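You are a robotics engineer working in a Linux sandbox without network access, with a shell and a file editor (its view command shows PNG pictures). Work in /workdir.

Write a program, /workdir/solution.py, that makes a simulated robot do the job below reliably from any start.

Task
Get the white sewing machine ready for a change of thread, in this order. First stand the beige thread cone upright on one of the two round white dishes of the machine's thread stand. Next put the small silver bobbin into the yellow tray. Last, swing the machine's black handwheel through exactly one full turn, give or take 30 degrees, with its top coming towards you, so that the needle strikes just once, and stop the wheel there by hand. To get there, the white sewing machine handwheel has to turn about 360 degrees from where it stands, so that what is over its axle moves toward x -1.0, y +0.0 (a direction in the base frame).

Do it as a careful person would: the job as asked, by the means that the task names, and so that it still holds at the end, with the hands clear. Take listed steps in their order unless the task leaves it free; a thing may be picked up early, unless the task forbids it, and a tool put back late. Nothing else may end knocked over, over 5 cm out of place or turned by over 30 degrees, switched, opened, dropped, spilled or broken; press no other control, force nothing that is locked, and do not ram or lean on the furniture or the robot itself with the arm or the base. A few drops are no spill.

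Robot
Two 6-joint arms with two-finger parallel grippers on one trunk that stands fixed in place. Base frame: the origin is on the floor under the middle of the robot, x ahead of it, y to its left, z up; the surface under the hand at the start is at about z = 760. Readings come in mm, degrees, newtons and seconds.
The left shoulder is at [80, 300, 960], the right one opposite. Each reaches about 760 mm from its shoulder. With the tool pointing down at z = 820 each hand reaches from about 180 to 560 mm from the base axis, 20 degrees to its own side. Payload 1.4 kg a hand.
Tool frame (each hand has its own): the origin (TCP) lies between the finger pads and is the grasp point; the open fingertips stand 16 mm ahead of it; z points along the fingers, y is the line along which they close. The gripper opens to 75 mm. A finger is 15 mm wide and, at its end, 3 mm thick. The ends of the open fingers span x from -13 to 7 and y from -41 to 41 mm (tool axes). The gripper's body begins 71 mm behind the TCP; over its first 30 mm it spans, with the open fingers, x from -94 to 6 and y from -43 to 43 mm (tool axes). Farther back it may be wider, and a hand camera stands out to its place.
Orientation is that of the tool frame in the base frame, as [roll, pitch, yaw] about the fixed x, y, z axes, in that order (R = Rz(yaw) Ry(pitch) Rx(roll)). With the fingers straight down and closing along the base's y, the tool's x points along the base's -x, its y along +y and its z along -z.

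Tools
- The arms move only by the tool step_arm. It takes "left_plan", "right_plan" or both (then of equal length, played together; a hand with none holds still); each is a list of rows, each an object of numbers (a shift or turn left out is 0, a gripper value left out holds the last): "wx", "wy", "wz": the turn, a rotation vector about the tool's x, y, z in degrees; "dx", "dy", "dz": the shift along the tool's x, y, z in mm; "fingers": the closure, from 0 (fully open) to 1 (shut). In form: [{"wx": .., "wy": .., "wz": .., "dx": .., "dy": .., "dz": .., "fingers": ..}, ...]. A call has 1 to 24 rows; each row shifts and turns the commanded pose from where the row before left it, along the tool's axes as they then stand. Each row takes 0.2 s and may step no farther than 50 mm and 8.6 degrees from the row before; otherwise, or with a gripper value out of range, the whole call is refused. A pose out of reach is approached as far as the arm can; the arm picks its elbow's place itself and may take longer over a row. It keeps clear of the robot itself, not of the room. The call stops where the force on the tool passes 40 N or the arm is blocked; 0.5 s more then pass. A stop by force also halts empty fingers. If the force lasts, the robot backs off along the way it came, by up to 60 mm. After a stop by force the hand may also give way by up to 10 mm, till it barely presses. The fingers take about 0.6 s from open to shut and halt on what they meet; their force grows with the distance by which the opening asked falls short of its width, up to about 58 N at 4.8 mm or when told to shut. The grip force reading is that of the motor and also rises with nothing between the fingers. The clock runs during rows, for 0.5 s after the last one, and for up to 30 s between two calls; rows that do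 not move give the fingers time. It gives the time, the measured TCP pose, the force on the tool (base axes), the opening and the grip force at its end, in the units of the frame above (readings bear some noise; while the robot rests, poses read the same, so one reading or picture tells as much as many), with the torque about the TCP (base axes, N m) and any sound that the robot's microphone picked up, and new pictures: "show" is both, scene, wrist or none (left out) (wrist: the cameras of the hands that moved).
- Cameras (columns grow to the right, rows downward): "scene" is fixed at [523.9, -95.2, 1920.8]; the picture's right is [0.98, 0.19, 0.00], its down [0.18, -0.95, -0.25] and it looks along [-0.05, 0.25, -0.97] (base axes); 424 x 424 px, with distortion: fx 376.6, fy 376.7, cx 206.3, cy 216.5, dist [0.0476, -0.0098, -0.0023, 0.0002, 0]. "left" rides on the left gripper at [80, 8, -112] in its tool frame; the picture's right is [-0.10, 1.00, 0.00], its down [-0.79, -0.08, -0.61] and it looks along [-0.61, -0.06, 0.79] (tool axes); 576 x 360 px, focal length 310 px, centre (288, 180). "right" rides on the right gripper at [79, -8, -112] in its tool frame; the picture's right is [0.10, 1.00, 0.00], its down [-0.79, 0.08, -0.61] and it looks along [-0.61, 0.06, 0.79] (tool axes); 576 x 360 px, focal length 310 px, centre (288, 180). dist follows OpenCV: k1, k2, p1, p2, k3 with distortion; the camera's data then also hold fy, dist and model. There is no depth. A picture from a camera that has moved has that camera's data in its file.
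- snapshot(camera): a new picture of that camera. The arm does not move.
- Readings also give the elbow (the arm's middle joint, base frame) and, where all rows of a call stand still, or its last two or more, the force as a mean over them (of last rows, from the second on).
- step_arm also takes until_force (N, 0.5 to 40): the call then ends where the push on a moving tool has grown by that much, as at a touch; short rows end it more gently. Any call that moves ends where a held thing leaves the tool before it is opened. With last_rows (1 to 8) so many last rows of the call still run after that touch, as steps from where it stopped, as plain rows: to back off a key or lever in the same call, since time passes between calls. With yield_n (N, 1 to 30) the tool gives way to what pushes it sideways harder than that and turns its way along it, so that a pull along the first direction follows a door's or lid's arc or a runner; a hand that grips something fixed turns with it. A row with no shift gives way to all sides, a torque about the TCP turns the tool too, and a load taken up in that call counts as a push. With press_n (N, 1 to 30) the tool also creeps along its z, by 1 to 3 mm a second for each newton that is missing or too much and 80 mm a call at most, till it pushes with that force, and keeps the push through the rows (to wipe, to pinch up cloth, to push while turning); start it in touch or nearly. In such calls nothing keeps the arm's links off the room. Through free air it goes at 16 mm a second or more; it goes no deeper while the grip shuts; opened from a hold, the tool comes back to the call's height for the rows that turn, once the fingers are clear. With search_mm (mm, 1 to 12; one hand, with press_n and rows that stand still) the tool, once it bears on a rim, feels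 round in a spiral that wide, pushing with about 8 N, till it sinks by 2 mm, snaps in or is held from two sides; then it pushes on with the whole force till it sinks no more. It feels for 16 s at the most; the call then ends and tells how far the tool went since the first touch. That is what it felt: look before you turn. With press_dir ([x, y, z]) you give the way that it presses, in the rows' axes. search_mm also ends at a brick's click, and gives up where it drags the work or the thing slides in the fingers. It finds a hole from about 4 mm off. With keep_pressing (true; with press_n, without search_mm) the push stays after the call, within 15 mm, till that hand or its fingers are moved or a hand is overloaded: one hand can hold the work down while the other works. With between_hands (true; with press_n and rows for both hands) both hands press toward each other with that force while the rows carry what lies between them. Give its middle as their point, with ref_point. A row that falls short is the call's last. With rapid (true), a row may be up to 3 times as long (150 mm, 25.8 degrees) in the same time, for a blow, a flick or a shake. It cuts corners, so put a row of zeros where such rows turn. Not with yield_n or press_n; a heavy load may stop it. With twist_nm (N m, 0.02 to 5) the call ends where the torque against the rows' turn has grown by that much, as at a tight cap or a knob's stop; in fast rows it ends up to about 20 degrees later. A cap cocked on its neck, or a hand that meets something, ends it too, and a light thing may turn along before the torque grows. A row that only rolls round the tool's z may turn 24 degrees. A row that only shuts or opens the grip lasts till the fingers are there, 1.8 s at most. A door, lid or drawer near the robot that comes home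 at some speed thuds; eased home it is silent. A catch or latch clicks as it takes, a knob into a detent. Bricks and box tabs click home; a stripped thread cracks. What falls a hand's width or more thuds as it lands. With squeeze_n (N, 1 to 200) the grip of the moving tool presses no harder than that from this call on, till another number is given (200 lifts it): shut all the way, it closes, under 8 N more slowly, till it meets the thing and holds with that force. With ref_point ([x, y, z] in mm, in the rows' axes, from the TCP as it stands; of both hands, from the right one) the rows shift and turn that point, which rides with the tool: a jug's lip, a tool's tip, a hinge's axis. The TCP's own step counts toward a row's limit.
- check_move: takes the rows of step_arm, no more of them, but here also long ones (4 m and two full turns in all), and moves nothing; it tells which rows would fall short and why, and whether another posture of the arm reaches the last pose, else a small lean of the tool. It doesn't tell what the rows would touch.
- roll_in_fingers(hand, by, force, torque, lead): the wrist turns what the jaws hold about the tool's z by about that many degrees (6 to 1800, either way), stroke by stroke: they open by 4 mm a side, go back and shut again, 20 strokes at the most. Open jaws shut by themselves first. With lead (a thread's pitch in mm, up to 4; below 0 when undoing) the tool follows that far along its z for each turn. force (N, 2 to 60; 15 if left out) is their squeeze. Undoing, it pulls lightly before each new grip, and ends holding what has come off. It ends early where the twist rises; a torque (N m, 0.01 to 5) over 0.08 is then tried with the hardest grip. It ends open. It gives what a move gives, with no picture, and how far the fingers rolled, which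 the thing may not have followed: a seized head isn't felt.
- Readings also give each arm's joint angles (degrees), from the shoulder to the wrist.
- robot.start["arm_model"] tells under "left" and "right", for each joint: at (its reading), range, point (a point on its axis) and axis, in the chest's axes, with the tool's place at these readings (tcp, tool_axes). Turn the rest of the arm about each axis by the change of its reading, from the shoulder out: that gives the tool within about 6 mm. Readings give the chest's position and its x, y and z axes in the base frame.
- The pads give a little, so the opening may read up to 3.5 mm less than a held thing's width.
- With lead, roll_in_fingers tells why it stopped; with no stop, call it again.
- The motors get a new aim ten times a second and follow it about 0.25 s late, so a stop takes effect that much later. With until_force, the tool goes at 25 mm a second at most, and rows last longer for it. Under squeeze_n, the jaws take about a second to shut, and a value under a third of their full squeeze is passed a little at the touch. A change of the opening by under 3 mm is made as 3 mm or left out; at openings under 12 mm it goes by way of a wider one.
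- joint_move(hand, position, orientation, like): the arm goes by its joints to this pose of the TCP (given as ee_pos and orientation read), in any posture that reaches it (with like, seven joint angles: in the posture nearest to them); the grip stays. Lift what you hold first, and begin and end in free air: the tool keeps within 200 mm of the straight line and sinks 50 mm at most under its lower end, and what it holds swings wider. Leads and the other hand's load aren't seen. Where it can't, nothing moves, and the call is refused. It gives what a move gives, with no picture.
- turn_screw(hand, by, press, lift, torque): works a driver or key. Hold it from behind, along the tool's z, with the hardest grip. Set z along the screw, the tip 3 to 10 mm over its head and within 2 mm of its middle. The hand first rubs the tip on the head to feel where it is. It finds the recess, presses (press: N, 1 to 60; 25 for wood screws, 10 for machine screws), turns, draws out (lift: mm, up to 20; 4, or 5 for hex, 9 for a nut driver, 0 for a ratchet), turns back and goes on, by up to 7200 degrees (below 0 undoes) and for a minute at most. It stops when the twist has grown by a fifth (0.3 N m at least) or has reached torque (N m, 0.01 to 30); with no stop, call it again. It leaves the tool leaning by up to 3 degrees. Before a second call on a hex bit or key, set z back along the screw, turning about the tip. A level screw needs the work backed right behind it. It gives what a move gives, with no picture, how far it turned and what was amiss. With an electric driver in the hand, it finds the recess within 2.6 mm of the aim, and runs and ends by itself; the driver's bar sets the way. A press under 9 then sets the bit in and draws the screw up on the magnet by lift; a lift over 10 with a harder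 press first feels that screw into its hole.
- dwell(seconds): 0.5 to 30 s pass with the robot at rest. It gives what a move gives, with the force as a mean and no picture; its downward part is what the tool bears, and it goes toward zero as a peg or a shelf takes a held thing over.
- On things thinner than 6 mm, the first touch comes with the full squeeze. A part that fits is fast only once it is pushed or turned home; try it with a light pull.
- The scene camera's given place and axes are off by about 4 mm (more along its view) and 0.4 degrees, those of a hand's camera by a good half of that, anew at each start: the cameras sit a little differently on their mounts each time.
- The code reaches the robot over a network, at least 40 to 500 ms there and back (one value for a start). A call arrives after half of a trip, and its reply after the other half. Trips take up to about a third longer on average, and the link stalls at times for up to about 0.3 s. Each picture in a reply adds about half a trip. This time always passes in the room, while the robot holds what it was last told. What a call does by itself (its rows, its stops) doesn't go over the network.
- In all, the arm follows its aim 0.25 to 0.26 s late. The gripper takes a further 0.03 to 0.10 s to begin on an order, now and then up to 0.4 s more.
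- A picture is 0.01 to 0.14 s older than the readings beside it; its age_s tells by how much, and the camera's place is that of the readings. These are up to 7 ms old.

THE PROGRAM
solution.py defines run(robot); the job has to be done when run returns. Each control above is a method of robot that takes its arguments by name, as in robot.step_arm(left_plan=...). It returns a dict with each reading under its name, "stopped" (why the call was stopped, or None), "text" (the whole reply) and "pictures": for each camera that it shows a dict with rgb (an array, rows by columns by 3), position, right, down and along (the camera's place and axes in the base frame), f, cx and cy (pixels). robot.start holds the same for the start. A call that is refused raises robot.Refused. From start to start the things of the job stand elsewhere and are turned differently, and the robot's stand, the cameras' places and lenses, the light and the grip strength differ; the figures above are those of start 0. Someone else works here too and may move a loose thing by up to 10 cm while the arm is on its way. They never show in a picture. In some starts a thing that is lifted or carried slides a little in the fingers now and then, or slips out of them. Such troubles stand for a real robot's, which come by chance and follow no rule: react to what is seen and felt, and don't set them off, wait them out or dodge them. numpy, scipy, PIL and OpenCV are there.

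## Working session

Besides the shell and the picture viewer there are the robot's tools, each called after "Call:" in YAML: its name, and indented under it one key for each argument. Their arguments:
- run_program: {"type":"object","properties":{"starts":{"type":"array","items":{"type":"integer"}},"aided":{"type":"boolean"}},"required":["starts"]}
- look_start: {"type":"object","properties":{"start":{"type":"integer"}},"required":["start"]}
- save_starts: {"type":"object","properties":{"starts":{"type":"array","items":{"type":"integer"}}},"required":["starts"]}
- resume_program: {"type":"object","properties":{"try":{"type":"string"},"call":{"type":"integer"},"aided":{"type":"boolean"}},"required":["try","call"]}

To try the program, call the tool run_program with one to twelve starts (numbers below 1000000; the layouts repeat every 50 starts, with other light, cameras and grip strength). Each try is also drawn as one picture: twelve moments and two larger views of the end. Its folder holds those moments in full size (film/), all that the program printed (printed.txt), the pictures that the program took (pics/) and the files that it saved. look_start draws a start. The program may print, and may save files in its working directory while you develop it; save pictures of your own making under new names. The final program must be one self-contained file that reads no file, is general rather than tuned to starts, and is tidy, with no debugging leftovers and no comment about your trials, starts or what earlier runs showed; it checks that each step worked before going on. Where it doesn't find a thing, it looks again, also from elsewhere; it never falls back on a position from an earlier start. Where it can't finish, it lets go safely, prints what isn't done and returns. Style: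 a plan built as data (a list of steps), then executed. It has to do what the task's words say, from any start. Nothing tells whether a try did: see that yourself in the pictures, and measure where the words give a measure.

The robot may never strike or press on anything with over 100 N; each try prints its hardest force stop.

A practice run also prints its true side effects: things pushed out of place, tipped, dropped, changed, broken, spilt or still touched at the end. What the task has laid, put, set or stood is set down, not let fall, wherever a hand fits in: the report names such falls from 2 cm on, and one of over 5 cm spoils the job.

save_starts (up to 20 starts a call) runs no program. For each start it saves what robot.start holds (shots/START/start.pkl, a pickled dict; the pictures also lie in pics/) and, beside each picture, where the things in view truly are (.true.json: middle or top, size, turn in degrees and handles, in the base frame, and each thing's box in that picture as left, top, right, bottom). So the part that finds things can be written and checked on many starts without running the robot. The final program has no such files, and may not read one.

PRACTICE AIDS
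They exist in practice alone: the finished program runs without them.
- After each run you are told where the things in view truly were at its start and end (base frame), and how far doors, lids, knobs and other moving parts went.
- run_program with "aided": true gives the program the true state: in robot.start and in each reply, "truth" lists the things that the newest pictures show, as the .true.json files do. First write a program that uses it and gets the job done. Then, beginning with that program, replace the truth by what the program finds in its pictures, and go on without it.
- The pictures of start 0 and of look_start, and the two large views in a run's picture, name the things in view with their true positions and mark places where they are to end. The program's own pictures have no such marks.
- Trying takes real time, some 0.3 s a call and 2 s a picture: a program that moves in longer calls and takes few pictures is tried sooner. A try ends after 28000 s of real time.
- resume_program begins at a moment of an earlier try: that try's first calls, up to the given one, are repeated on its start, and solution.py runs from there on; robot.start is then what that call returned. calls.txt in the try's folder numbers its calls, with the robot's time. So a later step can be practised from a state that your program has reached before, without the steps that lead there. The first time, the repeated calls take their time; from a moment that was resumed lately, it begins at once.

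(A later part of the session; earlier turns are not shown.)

Call:
run_program:
  starts: [1403,1425,1441,1442,1400,1408,1415,1449,1406,1413,1419,1432]

```text
start 1403: the program ran to its end; ended at 255 s after 177 calls; force stops 0; side effects: none; picture: runs/069_start1403/film.png
truly, at the start (base frame, mm): thread cone middle [559.0, 17.0, 853.0], turned 39.0 degrees; white sewing machine thread stand top [765.0, 80.0, 966.0], turned -90.0 degrees; bobbin middle [373.0, 164.0, 785.0], turned -171.0 degrees; finished tray top [325.0, 267.0, 783.0], turned 90.0 degrees; white sewing machine handwheel middle [535.0, 251.0, 1005.0], turned to -0.0 degrees (shut 0.0, open 360.0); parts tray middle [325.0, 267.0, 789.0], turned 90.0 degrees; oil can middle [500.0, -300.0, 853.0], turned 130.0 degrees; thread cone middle [380.0, -170.0, 845.0], turned 177.0 degrees; white sewing machine reverse lever middle [457.0, 348.0, 855.0], turned to 0.0 degrees (shut 0.0, open 30.0); white sewing machine stitch dial middle [465.0, 335.0, 930.0], turned to 90.0 degrees (shut 0.0, open 180.0); notepad middle [420.0, -440.0, 764.0], turned 100.0 degrees; seam tape roll middle [550.0, -180.0, 766.0], turned 90.0 degrees; white sewing machine table power switch middle [275.0, 170.0, 685.0], turned to 0.0 degrees (shut 0.0, open 90.0); thread cone middle [680.0, -320.0, 833.0], turned -179.0 degrees; thread cone middle [700.0, -200.0, 833.0], turned 27.0 degrees; white sewing machine bobbin cover middle [535.0, 553.0, 799.0], slid to 0.0 (shut 0.0, open 70.0)
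truly, at the end (base frame, mm): thread cone middle [764.0, 160.0, 1039.0], turned 70.0 degrees; white sewing machine thread stand top [765.0, 80.0, 966.0], turned -90.0 degrees; bobbin middle [317.0, 268.0, 789.0], turned -147.0 degrees; finished tray top [325.0, 267.0, 783.0], turned 90.0 degrees; white sewing machine handwheel middle [535.0, 251.0, 1005.0], turned to 350.1 degrees (shut 0.0, open 360.0); white sewing machine stitch dial middle [465.0, 335.0, 930.0], turned to 90.0 degrees (shut 0.0, open 180.0); thread cone middle [380.0, -170.0, 845.0], turned 177.0 degrees; white sewing machine reverse lever middle [457.0, 348.0, 855.0], turned to 0.0 degrees (shut 0.0, open 30.0); parts tray middle [325.0, 267.0, 789.0], turned 90.0 degrees; oil can middle [500.0, -300.0, 853.0], turned 130.0 degrees; notepad middle [420.0, -440.0, 764.0], turned 100.0 degrees; white sewing machine foot lifter middle [496.0, 715.0, 912.0], turned to -0.0 degrees (shut 0.0, open 60.0); seam tape roll middle [550.0, -180.0, 766.0], turned 90.0 degrees
truly, parts that move: white sewing machine handwheel turns from 0 (shut) to 360 (open) degrees: -0 at the start, -0.4 to 350.1 on the way, 350.1 at the end; white sewing machine reverse lever turns from 0 (shut) to 30 (open) degrees: 0 at the start, 0 to 0 on the way, 0 at the end; white sewing machine stitch dial turns from 0 (shut) to 180 (open) degrees: 90 at the start, 90 to 90 on the way, 90 at the end; white sewing machine table power switch turns from 0 (shut) to 90 (open) degrees: 0 at the start, 0 to 0 on the way, 0 at the end; white sewing machine bobbin cover slides from 0 (shut) to 70 (open) mm: 0 at the start, 0 to 0 on the way, 0 at the end; white sewing machine foot lifter turns from 0 (shut) to 60 (open) degrees: -0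 at the start, -0 to -0 on the way, -0 at the end
pick up the bobbin: the bobbin is not where it seemed to be
Done.

start 1425: the program ran to its end; ended at 259 s after 134 calls; force stops 0; side effects: none; picture: runs/069_start1425/film.png
truly, at the start (base frame, mm): thread cone middle [644.0, 57.0, 853.0], turned -119.0 degrees; white sewing machine thread stand top [765.0, 80.0, 966.0], turned -90.0 degrees; bobbin middle [423.0, 80.0, 785.0], turned -4.0 degrees; finished tray top [328.0, 281.0, 783.0], turned 72.0 degrees; white sewing machine handwheel middle [535.0, 251.0, 1005.0], turned to -0.0 degrees (shut 0.0, open 360.0); parts tray middle [328.0, 281.0, 789.0], turned 72.0 degrees; oil can middle [500.0, -300.0, 853.0], turned 130.0 degrees; thread cone middle [380.0, -170.0, 845.0], turned 177.0 degrees; white sewing machine reverse lever middle [457.0, 348.0, 855.0], turned to 0.0 degrees (shut 0.0, open 30.0); white sewing machine stitch dial middle [465.0, 335.0, 930.0], turned to 90.0 degrees (shut 0.0, open 180.0); notepad middle [420.0, -440.0, 764.0], turned 100.0 degrees; seam tape roll middle [550.0, -180.0, 766.0], turned 90.0 degrees; white sewing machine table power switch middle [275.0, 170.0, 685.0], turned to 0.0 degrees (shut 0.0, open 90.0); thread cone middle [680.0, -320.0, 833.0], turned -179.0 degrees; thread cone middle [700.0, -200.0, 833.0], turned 27.0 degrees; white sewing machine bobbin cover middle [535.0, 553.0, 799.0], slid to 0.0 (shut 0.0, open 70.0)
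truly, at the end (base frame, mm): thread cone middle [747.0, 161.0, 1039.0], turned -98.0 degrees; white sewing machine thread stand top [765.0, 80.0, 966.0], turned -90.0 degrees; bobbin middle [329.0, 280.0, 789.0], turned 2.0 degrees; finished tray top [335.0, 275.0, 783.0], turned 73.0 degrees; white sewing machine handwheel middle [535.0, 251.0, 1005.0], turned to 352.9 degrees (shut 0.0, open 360.0); white sewing machine stitch dial middle [465.0, 335.0, 930.0], turned to 90.0 degrees (shut 0.0, open 180.0); thread cone middle [380.0, -170.0, 845.0], turned 177.0 degrees; white sewing machine reverse lever middle [457.0, 348.0, 855.0], turned to 0.0 degrees (shut 0.0, open 30.0); parts tray middle [335.0, 275.0, 789.0], turned 73.0 degrees; oil can middle [500.0, -300.0, 853.0], turned 130.0 degrees; notepad middle [420.0, -440.0, 764.0], turned 100.0 degrees; white sewing machine foot lifter middle [496.0, 715.0, 912.0], turned to -0.0 degrees (shut 0.0, open 60.0); seam tape roll middle [550.0, -180.0, 766.0], turned 90.0 degrees
truly, parts that move: white sewing machine handwheel turns from 0 (shut) to 360 (open) degrees: -0 at the start, -0 to 352.9 on the way, 352.9 at the end; white sewing machine reverse lever turns from 0 (shut) to 30 (open) degrees: 0 at the start, 0 to 0 on the way, 0 at the end; white sewing machine stitch dial turns from 0 (shut) to 180 (open) degrees: 90 at the start, 90 to 90 on the way, 90 at the end; white sewing machine table power switch turns from 0 (shut) to 90 (open) degrees: 0 at the start, 0 to 0 on the way, 0 at the end; white sewing machine bobbin cover slides from 0 (shut) to 70 (open) mm: 0 at the start, 0 to 0 on the way, 0 at the end; white sewing machine foot lifter turns from 0 (shut) to 60 (open) degrees: -0 at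 the start, -0 to -0 on the way, -0 at the end
Done.

start 1441: the program ran to its end; ended at 232 s after 141 calls; force stops 0; side effects: none; picture: runs/069_start1441/film.png
truly, at the start (base frame, mm): thread cone middle [552.0, 174.0, 853.0], turned -117.0 degrees; white sewing machine thread stand top [765.0, 80.0, 966.0], turned -90.0 degrees; bobbin middle [326.0, 7.0, 785.0], turned 143.0 degrees; finished tray top [377.0, 186.0, 783.0], turned 12.0 degrees; white sewing machine handwheel middle [535.0, 251.0, 1005.0], turned to -0.0 degrees (shut 0.0, open 360.0); oil can middle [500.0, -300.0, 853.0], turned 130.0 degrees; thread cone middle [380.0, -170.0, 845.0], turned 177.0 degrees; white sewing machine reverse lever middle [457.0, 348.0, 855.0], turned to 0.0 degrees (shut 0.0, open 30.0); parts tray middle [377.0, 186.0, 789.0], turned 12.0 degrees; white sewing machine stitch dial middle [465.0, 335.0, 930.0], turned to 90.0 degrees (shut 0.0, open 180.0); notepad middle [420.0, -440.0, 764.0], turned 100.0 degrees; seam tape roll middle [550.0, -180.0, 766.0], turned 90.0 degrees; white sewing machine table power switch middle [275.0, 170.0, 685.0], turned to 0.0 degrees (shut 0.0, open 90.0); thread cone middle [680.0, -320.0, 833.0], turned -179.0 degrees; thread cone middle [700.0, -200.0, 833.0], turned 27.0 degrees; white sewing machine bobbin cover middle [535.0, 553.0, 799.0], slid to 0.0 (shut 0.0, open 70.0)
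truly, at the end (base frame, mm): thread cone middle [754.0, 168.0, 1039.0], turned -157.0 degrees; white sewing machine thread stand top [765.0, 80.0, 966.0], turned -90.0 degrees; bobbin middle [372.0, 189.0, 789.0], turned 124.0 degrees; finished tray top [375.0, 185.0, 783.0], turned 12.0 degrees; white sewing machine handwheel middle [535.0, 251.0, 1005.0], turned to 351.6 degrees (shut 0.0, open 360.0); white sewing machine stitch dial middle [465.0, 335.0, 930.0], turned to 90.0 degrees (shut 0.0, open 180.0); thread cone middle [380.0, -170.0, 845.0], turned 177.0 degrees; white sewing machine reverse lever middle [457.0, 348.0, 855.0], turned to 0.0 degrees (shut 0.0, open 30.0); oil can middle [500.0, -300.0, 853.0], turned 130.0 degrees; notepad middle [420.0, -440.0, 764.0], turned 100.0 degrees; parts tray middle [375.0, 185.0, 789.0], turned 12.0 degrees; seam tape roll middle [550.0, -180.0, 766.0], turned 90.0 degrees; white sewing machine table power switch middle [275.0, 170.0, 685.0], turned to 0.0 degrees (shut 0.0, open 90.0)
truly, parts that move: white sewing machine handwheel turns from 0 (shut) to 360 (open) degrees: -0 at the start, -0.3 to 352.1 on the way, 351.6 at the end; white sewing machine reverse lever turns from 0 (shut) to 30 (open) degrees: 0 at the start, 0 to 0 on the way, 0 at the end; white sewing machine stitch dial turns from 0 (shut) to 180 (open) degrees: 90 at the start, 90 to 90 on the way, 90 at the end; white sewing machine table power switch turns from 0 (shut) to 90 (open) degrees: 0 at the start, 0 to 0 on the way, 0 at the end; white sewing machine bobbin cover slides from 0 (shut) to 70 (open) mm: 0 at the start, 0 to 0 on the way, 0 at the end
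Done.

start 1442: the program ran to its end; ended at 245 s after 144 calls; force stops 0; side effects: none; picture: runs/069_start1442/film.png
truly, at the start (base frame, mm): thread cone middle [568.0, 187.0, 853.0], turned 109.0 degrees; white sewing machine thread stand top [765.0, 80.0, 966.0], turned -90.0 degrees; bobbin middle [380.0, 166.0, 785.0], turned -50.0 degrees; finished tray top [327.0, 414.0, 783.0], turned 79.0 degrees; white sewing machine handwheel middle [535.0, 251.0, 1005.0], turned to -0.0 degrees (shut 0.0, open 360.0); oil can middle [500.0, -300.0, 853.0], turned 130.0 degrees; thread cone middle [380.0, -170.0, 845.0], turned 177.0 degrees; parts tray middle [327.0, 414.0, 789.0], turned 79.0 degrees; white sewing machine reverse lever middle [457.0, 348.0, 855.0], turned to 0.0 degrees (shut 0.0, open 30.0); notepad middle [420.0, -440.0, 764.0], turned 100.0 degrees; seam tape roll middle [550.0, -180.0, 766.0], turned 90.0 degrees; white sewing machine table power switch middle [275.0, 170.0, 685.0], turned to 0.0 degrees (shut 0.0, open 90.0); thread cone middle [680.0, -320.0, 833.0], turned -179.0 degrees; thread cone middle [700.0, -200.0, 833.0], turned 27.0 degrees; white sewing machine bobbin cover middle [535.0, 553.0, 799.0], slid to 0.0 (shut 0.0, open 70.0); tape measure middle [700.0, -490.0, 793.0], turned 120.0 degrees
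truly, at the end (base frame, mm): thread cone middle [768.0, 172.0, 1039.0], turned 63.0 degrees; white sewing machine thread stand top [765.0, 80.0, 966.0], turned -90.0 degrees; bobbin middle [323.0, 415.0, 789.0], turned -22.0 degrees; finished tray top [327.0, 414.0, 783.0], turned 79.0 degrees; white sewing machine handwheel middle [535.0, 251.0, 1005.0], turned to 353.6 degrees (shut 0.0, open 360.0); parts tray middle [327.0, 414.0, 789.0], turned 79.0 degrees; thread cone middle [380.0, -170.0, 845.0], turned 177.0 degrees; oil can middle [500.0, -300.0, 853.0], turned 130.0 degrees; notepad middle [420.0, -440.0, 764.0], turned 100.0 degrees; white sewing machine bobbin cover middle [535.0, 553.0, 799.0], slid to 0.0 (shut 0.0, open 70.0); seam tape roll middle [550.0, -180.0, 766.0], turned 90.0 degrees
truly, parts that move: white sewing machine handwheel turns from 0 (shut) to 360 (open) degrees: -0 at the start, -0.1 to 353.6 on the way, 353.6 at the end; white sewing machine reverse lever turns from 0 (shut) to 30 (open) degrees: 0 at the start, 0 to 0 on the way, 0 at the end; white sewing machine table power switch turns from 0 (shut) to 90 (open) degrees: 0 at the start, 0 to 0 on the way, 0 at the end; white sewing machine bobbin cover slides from 0 (shut) to 70 (open) mm: 0 at the start, 0 to 0 on the way, 0 at the end; white sewing machine stitch dial turns from 0 (shut) to 180 (open) degrees: 90 at the start, 90 to 90 on the way, 90 at the end; white sewing machine presser foot slides from 0 (shut) to 18 (open) mm: -0 at the start, -0 to -0 on the way, -0 at the end
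Done.

start 1400: the program ran to its end; ended at 240 s after 132 calls; force stops 0; side effects: none; picture: runs/069_start1400/film.png
truly, at the start (base frame, mm): thread cone middle [620.0, 99.0, 853.0], turned -20.0 degrees; white sewing machine thread stand top [765.0, 180.0, 966.0], turned -90.0 degrees; bobbin middle [325.0, 120.0, 785.0], turned 125.0 degrees; finished tray top [356.0, 254.0, 783.0], turned 63.0 degrees; white sewing machine handwheel middle [535.0, 351.0, 1005.0], turned to -0.0 degrees (shut 0.0, open 360.0); parts tray middle [356.0, 254.0, 789.0], turned 63.0 degrees; notepad middle [420.0, -340.0, 764.0], turned 100.0 degrees; white sewing machine stitch dial middle [465.0, 435.0, 930.0], turned to 90.0 degrees (shut 0.0, open 180.0); white sewing machine reverse lever middle [457.0, 448.0, 855.0], turned to 0.0 degrees (shut 0.0, open 30.0); oil can middle [500.0, -200.0, 853.0], turned 130.0 degrees; thread cone middle [380.0, -70.0, 845.0], turned 177.0 degrees; seam tape roll middle [550.0, -80.0, 766.0], turned 90.0 degrees; thread cone middle [680.0, -220.0, 833.0], turned -179.0 degrees; tape measure middle [700.0, -390.0, 793.0], turned 120.0 degrees; thread cone middle [700.0, -100.0, 833.0], turned 27.0 degrees; cardboard core middle [560.0, -580.0, 660.0], turned 90.0 degrees
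truly, at the end (base frame, mm): thread cone middle [753.0, 264.0, 1039.0], turned 0.0 degrees; white sewing machine thread stand top [765.0, 180.0, 966.0], turned -90.0 degrees; bobbin middle [352.0, 255.0, 789.0], turned -155.0 degrees; finished tray top [356.0, 254.0, 783.0], turned 63.0 degrees; white sewing machine handwheel middle [535.0, 351.0, 1005.0], turned to 351.0 degrees (shut 0.0, open 360.0); white sewing machine stitch dial middle [465.0, 435.0, 930.0], turned to 90.0 degrees (shut 0.0, open 180.0); parts tray middle [356.0, 254.0, 789.0], turned 63.0 degrees; white sewing machine reverse lever middle [457.0, 448.0, 855.0], turned to 0.0 degrees (shut 0.0, open 30.0); notepad middle [420.0, -340.0, 764.0], turned 100.0 degrees; oil can middle [500.0, -200.0, 853.0], turned 130.0 degrees; thread cone middle [380.0, -70.0, 845.0], turned 177.0 degrees
truly, parts that move: white sewing machine handwheel turns from 0 (shut) to 360 (open) degrees: -0 at the start, -0 to 351 on the way, 351 at the end; white sewing machine stitch dial turns from 0 (shut) to 180 (open) degrees: 90 at the start, 90 to 90 on the way, 90 at the end; white sewing machine reverse lever turns from 0 (shut) to 30 (open) degrees: 0 at the start, 0 to 0 on the way, 0 at the end
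Done.

start 1408: the program ran to its end; ended at 249 s after 144 calls; force stops 0; side effects: none; picture: runs/069_start1408/film.png
truly, at the start (base frame, mm): thread cone middle [636.0, -85.0, 853.0], turned -117.0 degrees; white sewing machine thread stand top [739.0, -343.0, 966.0], turned -135.0 degrees; bobbin middle [542.0, -103.0, 785.0], turned -1.0 degrees; finished tray top [630.0, 168.0, 783.0], turned -152.0 degrees; white sewing machine handwheel middle [697.0, -60.0, 1005.0], turned to -0.0 degrees (shut 0.0, open 360.0); thread cone middle [290.0, -247.0, 845.0], turned 132.0 degrees; seam tape roll middle [403.0, -375.0, 766.0], turned 45.0 degrees; oil can middle [283.0, -425.0, 853.0], turned 85.0 degrees; thread cone middle [495.0, -495.0, 833.0], turned -18.0 degrees; cross screwdriver middle [569.0, -449.0, 772.0], turned 135.0 degrees; thread cone middle [396.0, -566.0, 833.0], turned 136.0 degrees; parts tray middle [630.0, 168.0, 789.0], turned -152.0 degrees; white sewing machine table power switch middle [456.0, 67.0, 685.0], turned to 0.0 degrees (shut 0.0, open 90.0); notepad middle [127.0, -467.0, 764.0], turned 55.0 degrees; thread cone middle [615.0, -615.0, 845.0], turned 172.0 degrees; white sewing machine reverse lever middle [711.0, 64.0, 855.0], turned to 0.0 degrees (shut 0.0, open 30.0)
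truly, at the end (base frame, mm): thread cone middle [677.0, -406.0, 1039.0], turned -141.0 degrees; white sewing machine thread stand top [739.0, -343.0, 966.0], turned -135.0 degrees; bobbin middle [636.0, 160.0, 789.0], turned 25.0 degrees; finished tray top [630.0, 167.0, 783.0], turned -152.0 degrees; white sewing machine handwheel middle [697.0, -60.0, 1005.0], turned to 362.2 degrees (shut 0.0, open 360.0); thread cone middle [290.0, -247.0, 845.0], turned 132.0 degrees; oil can middle [283.0, -425.0, 853.0], turned 85.0 degrees; seam tape roll middle [403.0, -375.0, 766.0], turned 45.0 degrees; notepad middle [127.0, -467.0, 764.0], turned 55.0 degrees; thread cone middle [396.0, -566.0, 833.0], turned 136.0 degrees; thread cone middle [495.0, -495.0, 833.0], turned -18.0 degrees; cross screwdriver middle [569.0, -449.0, 772.0], turned 135.0 degrees
truly, parts that move: white sewing machine handwheel turns from 0 (shut) to 360 (open) degrees: -0 at the start, -0 to 362.2 on the way, 362.2 at the end; white sewing machine table power switch turns from 0 (shut) to 90 (open) degrees: 0 at the start, 0 to 0 on the way, 0 at the end; white sewing machine reverse lever turns from 0 (shut) to 30 (open) degrees: 0 at the start, 0 to 0 on the way, 0 at the end; white sewing machine stitch dial turns from 0 (shut) to 180 (open) degrees: 90 at the start, 90 to 90 on the way, 90 at the end; white sewing machine bobbin cover slides from 0 (shut) to 70 (open) mm: 0 at the start, 0 to 0 on the way, 0 at the end
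pick up the bobbin: the bobbin is not where it seemed to be
Done.

start 1415: the program ran to its end; ended at 228 s after 139 calls; force stops 0; side effects: none; picture: runs/069_start1415/film.png
truly, at the start (base frame, mm): thread cone middle [437.0, -217.0, 853.0], turned 150.0 degrees; white sewing machine thread stand top [715.0, -270.0, 966.0], turned -90.0 degrees; bobbin middle [341.0, -212.0, 785.0], turned 144.0 degrees; finished tray top [281.0, -65.0, 783.0], turned -115.0 degrees; white sewing machine handwheel middle [485.0, -99.0, 1005.0], turned to -0.0 degrees (shut 0.0, open 360.0); white sewing machine foot lifter middle [446.0, 365.0, 912.0], turned to -0.0 degrees (shut 0.0, open 60.0); white sewing machine presser foot middle [493.0, 310.0, 831.0], slid to -0.0 (shut 0.0, open 18.0); thread cone middle [330.0, -520.0, 845.0], turned 177.0 degrees; white sewing machine bobbin cover middle [485.0, 203.0, 799.0], slid to 0.0 (shut 0.0, open 70.0); seam tape roll middle [500.0, -530.0, 766.0], turned 90.0 degrees; parts tray middle [281.0, -65.0, 789.0], turned -115.0 degrees; white sewing machine stitch dial middle [415.0, -15.0, 930.0], turned to 90.0 degrees (shut 0.0, open 180.0); white sewing machine table power switch middle [225.0, -180.0, 685.0], turned to 0.0 degrees (shut 0.0, open 90.0); white sewing machine reverse lever middle [407.0, -2.0, 855.0], turned to 0.0 degrees (shut 0.0, open 30.0); oil can middle [450.0, -650.0, 853.0], turned 130.0 degrees; cross screwdriver middle [670.0, -465.0, 772.0], turned -180.0 degrees
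truly, at the end (base frame, mm): thread cone middle [714.0, -180.0, 1039.0], turned -180.0 degrees; white sewing machine thread stand top [715.0, -270.0, 966.0], turned -90.0 degrees; bobbin middle [291.0, -61.0, 789.0], turned -93.0 degrees; finished tray top [283.0, -63.0, 783.0], turned -115.0 degrees; white sewing machine handwheel middle [485.0, -99.0, 1005.0], turned to 354.5 degrees (shut 0.0, open 360.0); white sewing machine foot lifter middle [446.0, 365.0, 912.0], turned to -0.0 degrees (shut 0.0, open 60.0); thread cone middle [330.0, -520.0, 845.0], turned 177.0 degrees; white sewing machine presser foot middle [493.0, 310.0, 831.0], slid to -0.0 (shut 0.0, open 18.0); white sewing machine bobbin cover middle [485.0, 203.0, 799.0], slid to 0.0 (shut 0.0, open 70.0); oil can middle [450.0, -650.0, 853.0], turned 130.0 degrees; seam tape roll middle [500.0, -530.0, 766.0], turned 90.0 degrees; white sewing machine stitch dial middle [415.0, -15.0, 930.0], turned to 90.0 degrees (shut 0.0, open 180.0); white sewing machine reverse lever middle [407.0, -2.0, 855.0], turned to 0.0 degrees (shut 0.0, open 30.0); white sewing machine table power switch middle [225.0, -180.0, 685.0], turned to 0.0 degrees (shut 0.0, open 90.0); parts tray middle [283.0, -63.0, 789.0], turned -115.0 degrees
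truly, parts that move: white sewing machine handwheel turns from 0 (shut) to 360 (open) degrees: -0 at the start, -0 to 354.5 on the way, 354.5 at the end; white sewing machine foot lifter turns from 0 (shut) to 60 (open) degrees: -0 at the start, -0 to -0 on the way, -0 at the end; white sewing machine presser foot slides from 0 (shut) to 18 (open) mm: -0 at the start, -0 to -0 on the way, -0 at the end; white sewing machine bobbin cover slides from 0 (shut) to 70 (open) mm: 0 at the start, 0 to 0 on the way, 0 at the end; white sewing machine stitch dial turns from 0 (shut) to 180 (open) degrees: 90 at the start, 90 to 90 on the way, 90 at the end; white sewing machine table power switch turns from 0 (shut) to 90 (open) degrees: 0 at the start, 0 to 0 on the way, 0 at the end; white sewing machine reverse lever turns from 0 (shut) to 30 (open) degrees: 0 at the start, 0 to 0 on the way, 0 at the end
Done.

start 1449: the program ran to its end; ended at 235 s after 136 calls; force stops 0; side effects: none; picture: runs/069_start1449/film.png
truly, at the start (base frame, mm): thread cone middle [507.0, -545.0, 853.0], turned -69.0 degrees; white sewing machine thread stand top [380.0, -765.0, 966.0], turned -180.0 degrees; bobbin middle [413.0, -394.0, 785.0], turned -41.0 degrees; finished tray top [553.0, -350.0, 783.0], turned 1.0 degrees; white sewing machine handwheel middle [551.0, -535.0, 1005.0], turned to -0.0 degrees (shut 0.0, open 360.0); thread cone middle [100.0, -700.0, 833.0], turned -63.0 degrees; cross screwdriver middle [185.0, -720.0, 772.0], turned 90.0 degrees; seam tape roll middle [120.0, -550.0, 766.0], turned 0.0 degrees; thread cone middle [-20.0, -680.0, 833.0], turned 91.0 degrees; oil can middle [0.0, -500.0, 853.0], turned 40.0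 degrees; thread cone middle [100.0, -870.0, 845.0], turned 127.0 degrees; thread cone middle [303.0, -390.0, 802.0], turned 90.0 degrees; needle box middle [-90.0, -820.0, 855.0], turned 14.0 degrees; tape measure middle [-190.0, -700.0, 793.0], turned 30.0 degrees; notepad middle [-140.0, -420.0, 764.0], turned 10.0 degrees; thread cone middle [210.0, -1060.0, 793.0], turned -150.0 degrees
truly, at the end (base frame, mm): thread cone middle [293.0, -771.0, 1039.0], turned -109.0 degrees; white sewing machine thread stand top [380.0, -765.0, 966.0], turned -180.0 degrees; bobbin middle [543.0, -347.0, 789.0], turned -90.0 degrees; finished tray top [549.0, -352.0, 783.0], turned 1.0 degrees; white sewing machine handwheel middle [551.0, -535.0, 1005.0], turned to 354.3 degrees (shut 0.0, open 360.0); oil can middle [0.0, -500.0, 853.0], turned 40.0 degrees; thread cone middle [303.0, -390.0, 802.0], turned 90.0 degrees; seam tape roll middle [120.0, -550.0, 766.0], turned 0.0 degrees; thread cone middle [100.0, -700.0, 833.0], turned -63.0 degrees; thread cone middle [-20.0, -680.0, 833.0], turned 91.0 degrees; cross screwdriver middle [185.0, -720.0, 772.0], turned 90.0 degrees; notepad middle [-140.0, -420.0, 764.0], turned 10.0 degrees; thread cone middle [100.0, -870.0, 845.0], turned 127.0 degrees
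truly, parts that move: white sewing machine handwheel turns from 0 (shut) to 360 (open) degrees: -0 at the start, -0 to 354.3 on the way, 354.3 at the end; white sewing machine stitch dial turns from 0 (shut) to 180 (open) degrees: 90 at the start, 90 to 90 on the way, 90 at the end; white sewing machine reverse lever turns from 0 (shut) to 30 (open) degrees: 0 at the start, 0 to 0 on the way, 0 at the end; white sewing machine table power switch turns from 0 (shut) to 90 (open) degrees: 0 at the start, 0 to 0 on the way, 0 at the end; white sewing machine bobbin cover slides from 0 (shut) to 70 (open) mm: 0 at the start, 0 to 0 on the way, 0 at the end
Done.

start 1406: the program ran to its end; ended at 243 s after 139 calls; force stops 0; side effects: none; picture: runs/069_start1406/film.png
truly, at the start (base frame, mm): thread cone middle [498.0, -106.0, 853.0], turned -73.0 degrees; white sewing machine thread stand top [765.0, -220.0, 966.0], turned -90.0 degrees; bobbin middle [353.0, -250.0, 785.0], turned 6.0 degrees; finished tray top [335.0, 92.0, 783.0], turned -80.0 degrees; white sewing machine handwheel middle [535.0, -49.0, 1005.0], turned to -0.0 degrees (shut 0.0, open 360.0); thread cone middle [380.0, -470.0, 845.0], turned 177.0 degrees; white sewing machine foot lifter middle [496.0, 415.0, 912.0], turned to -0.0 degrees (shut 0.0, open 60.0); parts tray middle [335.0, 92.0, 789.0], turned -80.0 degrees; white sewing machine bobbin cover middle [535.0, 253.0, 799.0], slid to 0.0 (shut 0.0, open 70.0); white sewing machine presser foot middle [543.0, 360.0, 831.0], slid to -0.0 (shut 0.0, open 18.0); seam tape roll middle [550.0, -480.0, 766.0], turned 90.0 degrees; white sewing machine table power switch middle [275.0, -130.0, 685.0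], turned to 0.0 degrees (shut 0.0, open 90.0); white sewing machine reverse lever middle [457.0, 48.0, 855.0], turned to 0.0 degrees (shut 0.0, open 30.0); oil can middle [500.0, -600.0, 853.0], turned 130.0 degrees; white sewing machine stitch dial middle [465.0, 35.0, 930.0], turned to 90.0 degrees (shut 0.0, open 180.0); thread cone middle [700.0, -500.0, 833.0], turned 27.0 degrees
truly, at the end (base frame, mm): thread cone middle [763.0, -310.0, 1039.0], turned -113.0 degrees; white sewing machine thread stand top [765.0, -220.0, 966.0], turned -90.0 degrees; bobbin middle [335.0, 104.0, 789.0], turned 17.0 degrees; finished tray top [332.0, 98.0, 783.0], turned -81.0 degrees; white sewing machine handwheel middle [535.0, -49.0, 1005.0], turned to 353.6 degrees (shut 0.0, open 360.0); thread cone middle [380.0, -470.0, 845.0], turned 177.0 degrees; white sewing machine foot lifter middle [496.0, 415.0, 912.0], turned to -0.0 degrees (shut 0.0, open 60.0); parts tray middle [332.0, 98.0, 789.0], turned -81.0 degrees; white sewing machine presser foot middle [543.0, 360.0, 831.0], slid to -0.0 (shut 0.0, open 18.0); white sewing machine bobbin cover middle [535.0, 253.0, 799.0], slid to 0.0 (shut 0.0, open 70.0); white sewing machine stitch dial middle [465.0, 35.0, 930.0], turned to 90.0 degrees (shut 0.0, open 180.0); oil can middle [500.0, -600.0, 853.0], turned 130.0 degrees; white sewing machine reverse lever middle [457.0, 48.0, 855.0], turned to 0.0 degrees (shut 0.0, open 30.0); seam tape roll middle [550.0, -480.0, 766.0], turned 90.0 degrees; white sewing machine table power switch middle [275.0, -130.0, 685.0], turned to 0.0 degrees (shut 0.0, open 90.0)
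truly, parts that move: white sewing machine handwheel turns from 0 (shut) to 360 (open) degrees: -0 at the start, -0 to 353.6 on the way, 353.6 at the end; white sewing machine foot lifter turns from 0 (shut) to 60 (open) degrees: -0 at the start, -0 to -0 on the way, -0 at the end; white sewing machine bobbin cover slides from 0 (shut) to 70 (open) mm: 0 at the start, 0 to 0 on the way, 0 at the end; white sewing machine presser foot slides from 0 (shut) to 18 (open) mm: -0 at the start, -0 to -0 on the way, -0 at the end; white sewing machine table power switch turns from 0 (shut) to 90 (open) degrees: 0 at the start, 0 to 0 on the way, 0 at the end; white sewing machine reverse lever turns from 0 (shut) to 30 (open) degrees: 0 at the start, 0 to 0 on the way, 0 at the end; white sewing machine stitch dial turns from 0 (shut) to 180 (open) degrees: 90 at the start, 90 to 90 on the way, 90 at the end
Done.

start 1413: the program ran to its end; ended at 210 s after 146 calls; force stops 0; side effects: none; picture: runs/069_start1413/film.png
truly, at the start (base frame, mm): thread cone middle [593.0, -137.0, 853.0], turned -176.0 degrees; white sewing machine thread stand top [715.0, -120.0, 966.0], turned -90.0 degrees; bobbin middle [315.0, -181.0, 785.0], turned -84.0 degrees; finished tray top [300.0, 136.0, 783.0], turned 97.0 degrees; white sewing machine handwheel middle [485.0, 51.0, 1005.0], turned to -0.0 degrees (shut 0.0, open 360.0); thread cone middle [330.0, -370.0, 845.0], turned 177.0 degrees; seam tape roll middle [500.0, -380.0, 766.0], turned 90.0 degrees; oil can middle [450.0, -500.0, 853.0], turned 130.0 degrees; white sewing machine foot lifter middle [446.0, 515.0, 912.0], turned to -0.0 degrees (shut 0.0, open 60.0); white sewing machine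 bobbin cover middle [485.0, 353.0, 799.0], slid to 0.0 (shut 0.0, open 70.0); white sewing machine presser foot middle [493.0, 460.0, 831.0], slid to -0.0 (shut 0.0, open 18.0); white sewing machine reverse lever middle [407.0, 148.0, 855.0], turned to 0.0 degrees (shut 0.0, open 30.0); parts tray middle [300.0, 136.0, 789.0], turned 97.0 degrees; white sewing machine stitch dial middle [415.0, 135.0, 930.0], turned to 90.0 degrees (shut 0.0, open 180.0); thread cone middle [650.0, -400.0, 833.0], turned 27.0 degrees; cross screwdriver middle [670.0, -315.0, 772.0], turned -180.0 degrees
truly, at the end (base frame, mm): thread cone middle [712.0, -206.0, 1039.0], turned -170.0 degrees; white sewing machine thread stand top [715.0, -120.0, 966.0], turned -90.0 degrees; bobbin middle [305.0, 140.0, 789.0], turned -105.0 degrees; finished tray top [300.0, 136.0, 783.0], turned 97.0 degrees; white sewing machine handwheel middle [485.0, 51.0, 1005.0], turned to 363.9 degrees (shut 0.0, open 360.0); thread cone middle [330.0, -370.0, 845.0], turned 177.0 degrees; white sewing machine foot lifter middle [446.0, 515.0, 912.0], turned to -0.0 degrees (shut 0.0, open 60.0); oil can middle [450.0, -500.0, 853.0], turned 130.0 degrees; white sewing machine presser foot middle [493.0, 460.0, 831.0], slid to -0.0 (shut 0.0, open 18.0); white sewing machine bobbin cover middle [485.0, 353.0, 799.0], slid to 0.0 (shut 0.0, open 70.0); white sewing machine stitch dial middle [415.0, 135.0, 930.0], turned to 90.0 degrees (shut 0.0, open 180.0); seam tape roll middle [500.0, -380.0, 766.0], turned 90.0 degrees; white sewing machine reverse lever middle [407.0, 148.0, 855.0], turned to 0.0 degrees (shut 0.0, open 30.0); parts tray middle [300.0, 136.0, 789.0], turned 97.0 degrees; notepad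 middle [370.0, -640.0, 764.0], turned 100.0 degrees; thread cone middle [650.0, -400.0, 833.0], turned 27.0 degrees
truly, parts that move: white sewing machine handwheel turns from 0 (shut) to 360 (open) degrees: -0 at the start, -0 to 363.9 on the way, 363.9 at the end; white sewing machine foot lifter turns from 0 (shut) to 60 (open) degrees: -0 at the start, -0 to -0 on the way, -0 at the end; white sewing machine bobbin cover slides from 0 (shut) to 70 (open) mm: 0 at the start, 0 to 0 on the way, 0 at the end; white sewing machine presser foot slides from 0 (shut) to 18 (open) mm: -0 at the start, -0 to -0 on the way, -0 at the end; white sewing machine reverse lever turns from 0 (shut) to 30 (open) degrees: 0 at the start, 0 to 0 on the way, 0 at the end; white sewing machine stitch dial turns from 0 (shut) to 180 (open) degrees: 90 at the start, 90 to 90 on the way, 90 at the end; white sewing machine table power switch turns from 0 (shut) to 90 (open) degrees: 0 at the start, 0 to 0 on the way, 0 at the end
Done.

start 1419: the program ran to its end; ended at 232 s after 135 calls; force stops 0; side effects: none; picture: runs/069_start1419/film.png
truly, at the start (base frame, mm): thread cone middle [531.0, -115.0, 853.0], turned 61.0 degrees; white sewing machine thread stand top [765.0, -120.0, 966.0], turned -90.0 degrees; bobbin middle [374.0, -102.0, 785.0], turned 11.0 degrees; finished tray top [340.0, 80.0, 783.0], turned 90.0 degrees; white sewing machine handwheel middle [535.0, 51.0, 1005.0], turned to -0.0 degrees (shut 0.0, open 360.0); seam tape roll middle [550.0, -380.0, 766.0], turned 90.0 degrees; thread cone middle [380.0, -370.0, 845.0], turned 177.0 degrees; oil can middle [500.0, -500.0, 853.0], turned 130.0 degrees; white sewing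 machine reverse lever middle [457.0, 148.0, 855.0], turned to 0.0 degrees (shut 0.0, open 30.0); white sewing machine stitch dial middle [465.0, 135.0, 930.0], turned to 90.0 degrees (shut 0.0, open 180.0); thread cone middle [700.0, -400.0, 833.0], turned 27.0 degrees; parts tray middle [340.0, 80.0, 789.0], turned 90.0 degrees; white sewing machine bobbin cover middle [535.0, 353.0, 799.0], slid to 0.0 (shut 0.0, open 70.0); cross screwdriver middle [720.0, -315.0, 772.0], turned -180.0 degrees; thread cone middle [680.0, -520.0, 833.0], turned -179.0 degrees; notepad middle [420.0, -640.0, 764.0], turned 100.0 degrees
truly, at the end (base frame, mm): thread cone middle [764.0, -203.0, 1039.0], turned 49.0 degrees; white sewing machine thread stand top [765.0, -120.0, 966.0], turned -90.0 degrees; bobbin middle [340.0, 83.0, 789.0], turned 3.0 degrees; finished tray top [340.0, 80.0, 783.0], turned 90.0 degrees; white sewing machine handwheel middle [535.0, 51.0, 1005.0], turned to 367.3 degrees (shut 0.0, open 360.0); thread cone middle [380.0, -370.0, 845.0], turned 177.0 degrees; oil can middle [500.0, -500.0, 853.0], turned 130.0 degrees; white sewing machine stitch dial middle [465.0, 135.0, 930.0], turned to 90.0 degrees (shut 0.0, open 180.0); white sewing machine bobbin cover middle [535.0, 353.0, 799.0], slid to 0.0 (shut 0.0, open 70.0); white sewing machine reverse lever middle [457.0, 148.0, 855.0], turned to 0.0 degrees (shut 0.0, open 30.0); seam tape roll middle [550.0, -380.0, 766.0], turned 90.0 degrees; parts tray middle [340.0, 80.0, 789.0], turned 90.0 degrees; notepad middle [420.0, -640.0, 764.0], turned 100.0 degrees
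truly, parts that move: white sewing machine handwheel turns from 0 (shut) to 360 (open) degrees: -0 at the start, -0 to 367.3 on the way, 367.3 at the end; white sewing machine reverse lever turns from 0 (shut) to 30 (open) degrees: 0 at the start, 0 to 0 on the way, 0 at the end; white sewing machine stitch dial turns from 0 (shut) to 180 (open) degrees: 90 at the start, 90 to 90 on the way, 90 at the end; white sewing machine bobbin cover slides from 0 (shut) to 70 (open) mm: 0 at the start, 0 to 0 on the way, 0 at the end; white sewing machine table power switch turns from 0 (shut) to 90 (open) degrees: 0 at the start, 0 to 0 on the way, 0 at the end; white sewing machine presser foot slides from 0 (shut) to 18 (open) mm: -0 at the start, -0 to -0 on the way, -0 at the end
Done.

start 1432: the program ran to its end; ended at 205 s after 135 calls; force stops 0; side effects: none; picture: runs/069_start1432/film.png
truly, at the start (base frame, mm): thread cone middle [577.0, -4.0, 853.0], turned -13.0 degrees; white sewing machine thread stand top [715.0, -70.0, 966.0], turned -90.0 degrees; bobbin middle [338.0, 10.0, 785.0], turned 152.0 degrees; finished tray top [284.0, 161.0, 783.0], turned 97.0 degrees; white sewing machine handwheel middle [485.0, 101.0, 1005.0], turned to -0.0 degrees (shut 0.0, open 360.0); thread cone middle [330.0, -320.0, 845.0], turned 177.0 degrees; oil can middle [450.0, -450.0, 853.0], turned 130.0 degrees; seam tape roll middle [500.0, -330.0, 766.0], turned 90.0 degrees; white sewing machine bobbin cover middle [485.0, 403.0, 799.0], slid to 0.0 (shut 0.0, open 70.0); white sewing machine reverse lever middle [407.0, 198.0, 855.0], turned to 0.0 degrees (shut 0.0, open 30.0); white sewing machine stitch dial middle [415.0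, 185.0, 930.0], turned to 90.0 degrees (shut 0.0, open 180.0); parts tray middle [284.0, 161.0, 789.0], turned 97.0 degrees; white sewing machine foot lifter middle [446.0, 565.0, 912.0], turned to -0.0 degrees (shut 0.0, open 60.0); thread cone middle [650.0, -350.0, 833.0], turned 27.0 degrees; thread cone middle [630.0, -470.0, 833.0], turned -179.0 degrees; cross screwdriver middle [670.0, -265.0, 772.0], turned -180.0 degrees
truly, at the end (base frame, mm): thread cone middle [716.0, -150.0, 1039.0], turned -12.0 degrees; white sewing machine thread stand top [715.0, -70.0, 966.0], turned -90.0 degrees; bobbin middle [283.0, 155.0, 789.0], turned -179.0 degrees; finished tray top [283.0, 157.0, 783.0], turned 97.0 degrees; white sewing machine handwheel middle [485.0, 101.0, 1005.0], turned to 355.5 degrees (shut 0.0, open 360.0); thread cone middle [330.0, -320.0, 845.0], turned 177.0 degrees; oil can middle [450.0, -450.0, 853.0], turned 130.0 degrees; white sewing machine foot lifter middle [446.0, 565.0, 912.0], turned to -0.0 degrees (shut 0.0, open 60.0); seam tape roll middle [500.0, -330.0, 766.0], turned 90.0 degrees; notepad middle [370.0, -590.0, 764.0], turned 100.0 degrees; white sewing machine stitch dial middle [415.0, 185.0, 930.0], turned to 90.0 degrees (shut 0.0, open 180.0); white sewing machine bobbin cover middle [485.0, 403.0, 799.0], slid to 0.0 (shut 0.0, open 70.0); white sewing machine reverse lever middle [407.0, 198.0, 855.0], turned to 0.0 degrees (shut 0.0, open 30.0); parts tray middle [283.0, 157.0, 789.0], turned 97.0 degrees; thread cone middle [650.0, -350.0, 833.0], turned 27.0 degrees; thread cone middle [630.0, -470.0, 833.0], turned -179.0 degrees
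truly, parts that move: white sewing machine handwheel turns from 0 (shut) to 360 (open) degrees: -0 at the start, -0 to 355.5 on the way, 355.5 at the end; white sewing machine bobbin cover slides from 0 (shut) to 70 (open) mm: 0 at the start, 0 to 0 on the way, 0 at the end; white sewing machine reverse lever turns from 0 (shut) to 30 (open) degrees: 0 at the start, 0 to 0 on the way, 0 at the end; white sewing machine stitch dial turns from 0 (shut) to 180 (open) degrees: 90 at the start, 90 to 90 on the way, 90 at the end; white sewing machine foot lifter turns from 0 (shut) to 60 (open) degrees: -0 at the start, -0 to -0 on the way, -0 at the end; white sewing machine table power switch turns from 0 (shut) to 90 (open) degrees: 0 at the start, 0 to 0 on the way, 0 at the end
Done.
```

```bash
cd /workdir; cmp solution.py dev/final_069.py && echo same; grep -n -i "dish" src/*.py | head -30; ls runs/069_start1425 runs/069_start1425/film
```

```text
same
src/a_arm.py:1:"""Ready the sewing machine for a change of thread: cone on a dish, bobbin in the tray, one turn of the wheel."""
src/b_shapes.py:12:DISHES, DISH_RADIUS = np.array([(230.0, -86.0, 966.0), (230.0, -256.0, 966.0)]), 55.0
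src/b_shapes.py:23:DISH_POSTS = np.array([(x, y, DISH_RADIUS, z - 14, z) for x, y, z in DISHES])
src/c_vision.py:164:    """Short strokes along the edges of the table, the bed and the dishes: their starts and their ends."""
src/c_vision.py:171:    for dish in DISHES:
src/c_vision.py:172:        points = ring(dish, DISH_RADIUS - 0.5, 36)
src/c_vision.py:173:        strokes.append((points, points + np.cross(UP, points - dish) / DISH_RADIUS))
src/c_vision.py:179:    shapes += [post_rims(post) for post in np.vstack([STAND_POSTS, DISH_POSTS])]
src/c_vision.py:194:    """Likely frames of the machine, best first: a round thing at the dishes' height, with the other edges to match."""
src/c_vision.py:197:    spots = np.column_stack(combinations(xs, ys, DISHES[0, 2:]))
src/c_vision.py:204:        roundness += ndimage.shift(support, (-x * DISH_RADIUS / 5, -y * DISH_RADIUS / 5), order=1)
src/c_vision.py:206:    dish, yaws = combinations((0, 1), np.arange(-180.0, 180.0, 1.0))
src/c_vision.py:209:        frames = shift(middle) @ turn(2, yaws) @ shift(-DISHES[dish])
src/e_room.py:40:                          "dishes": (post_gaps, machine, DISH_POSTS),
src/g_job.py:103:        seen["cone"] = find_cone(view, np.vstack([patch(dish, 42, 6) for dish in apply(machine, DISHES)]))
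src/h_cone.py:4:# The hand takes it from the side, with the camera toward its foot, and carries it to the dish nearly level.
src/h_cone.py:27:    """The easiest tool pose that stands the held cone on a dish, and its ease.
src/h_cone.py:32:    dish, azimuth, tip, short = combinations((0, 1), AZIMUTHS, (0.0, 2.0, 4.0, 6.0, 8.0, 10.0), (4.0, 9.0, 14.0))
src/h_cone.py:34:    feet = shift(apply(job.rig.machine, DISHES)[dish] + job.drift) @ turn(2, azimuth) @ shift(np.outer(short, (-1, 0, 0)))
src/h_cone.py:56:    """For each hand and dip of the grip, how easily it would stand the cone on a dish."""
src/h_cone.py:62:    """The score, hand and grip that best get the cone from that pose to a dish."""
src/h_cone.py:72:    """A hand and a grip that reach a dish too; failing that, any with which the cone can be moved."""
src/h_cone.py:157:    """Put the cone back on the table, turned and placed so that it can be taken in a way that reaches a dish."""
src/h_cone.py:172:        raise Trouble("there is no place from which an arm gets the cone to a dish")
src/h_cone.py:181:        if ease < -0.6 or place[2, 2] > 0.3:  # out of reach, or the hand would come from below the dish
src/h_cone.py:198:def cone_stands_on_dish(job):
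src/h_cone.py:202:    misses = cone[:3, 3] - apply(job.rig.machine, DISHES)
src/k_run.py:8:        Step("pick up the thread cone", (let_go, take_cone), lambda job: holds_cone_well(job) or cone_stands_on_dish(job), 10),
src/k_run.py:9:        Step("stand the cone on a dish", (stand_cone, survey), cone_stands_on_dish, 7),
runs/069_start1425:
calls.txt
film
film.png
pics
printed.txt
solution.py

runs/069_start1425/film:
00_0s.png
01_13s.png
02_31s.png
03_56s.png
04_77s.png
05_97s.png
06_114s.png
07_135s.png
08_158s.png
09_203s.png
10_239s.png
11_259s.png
```

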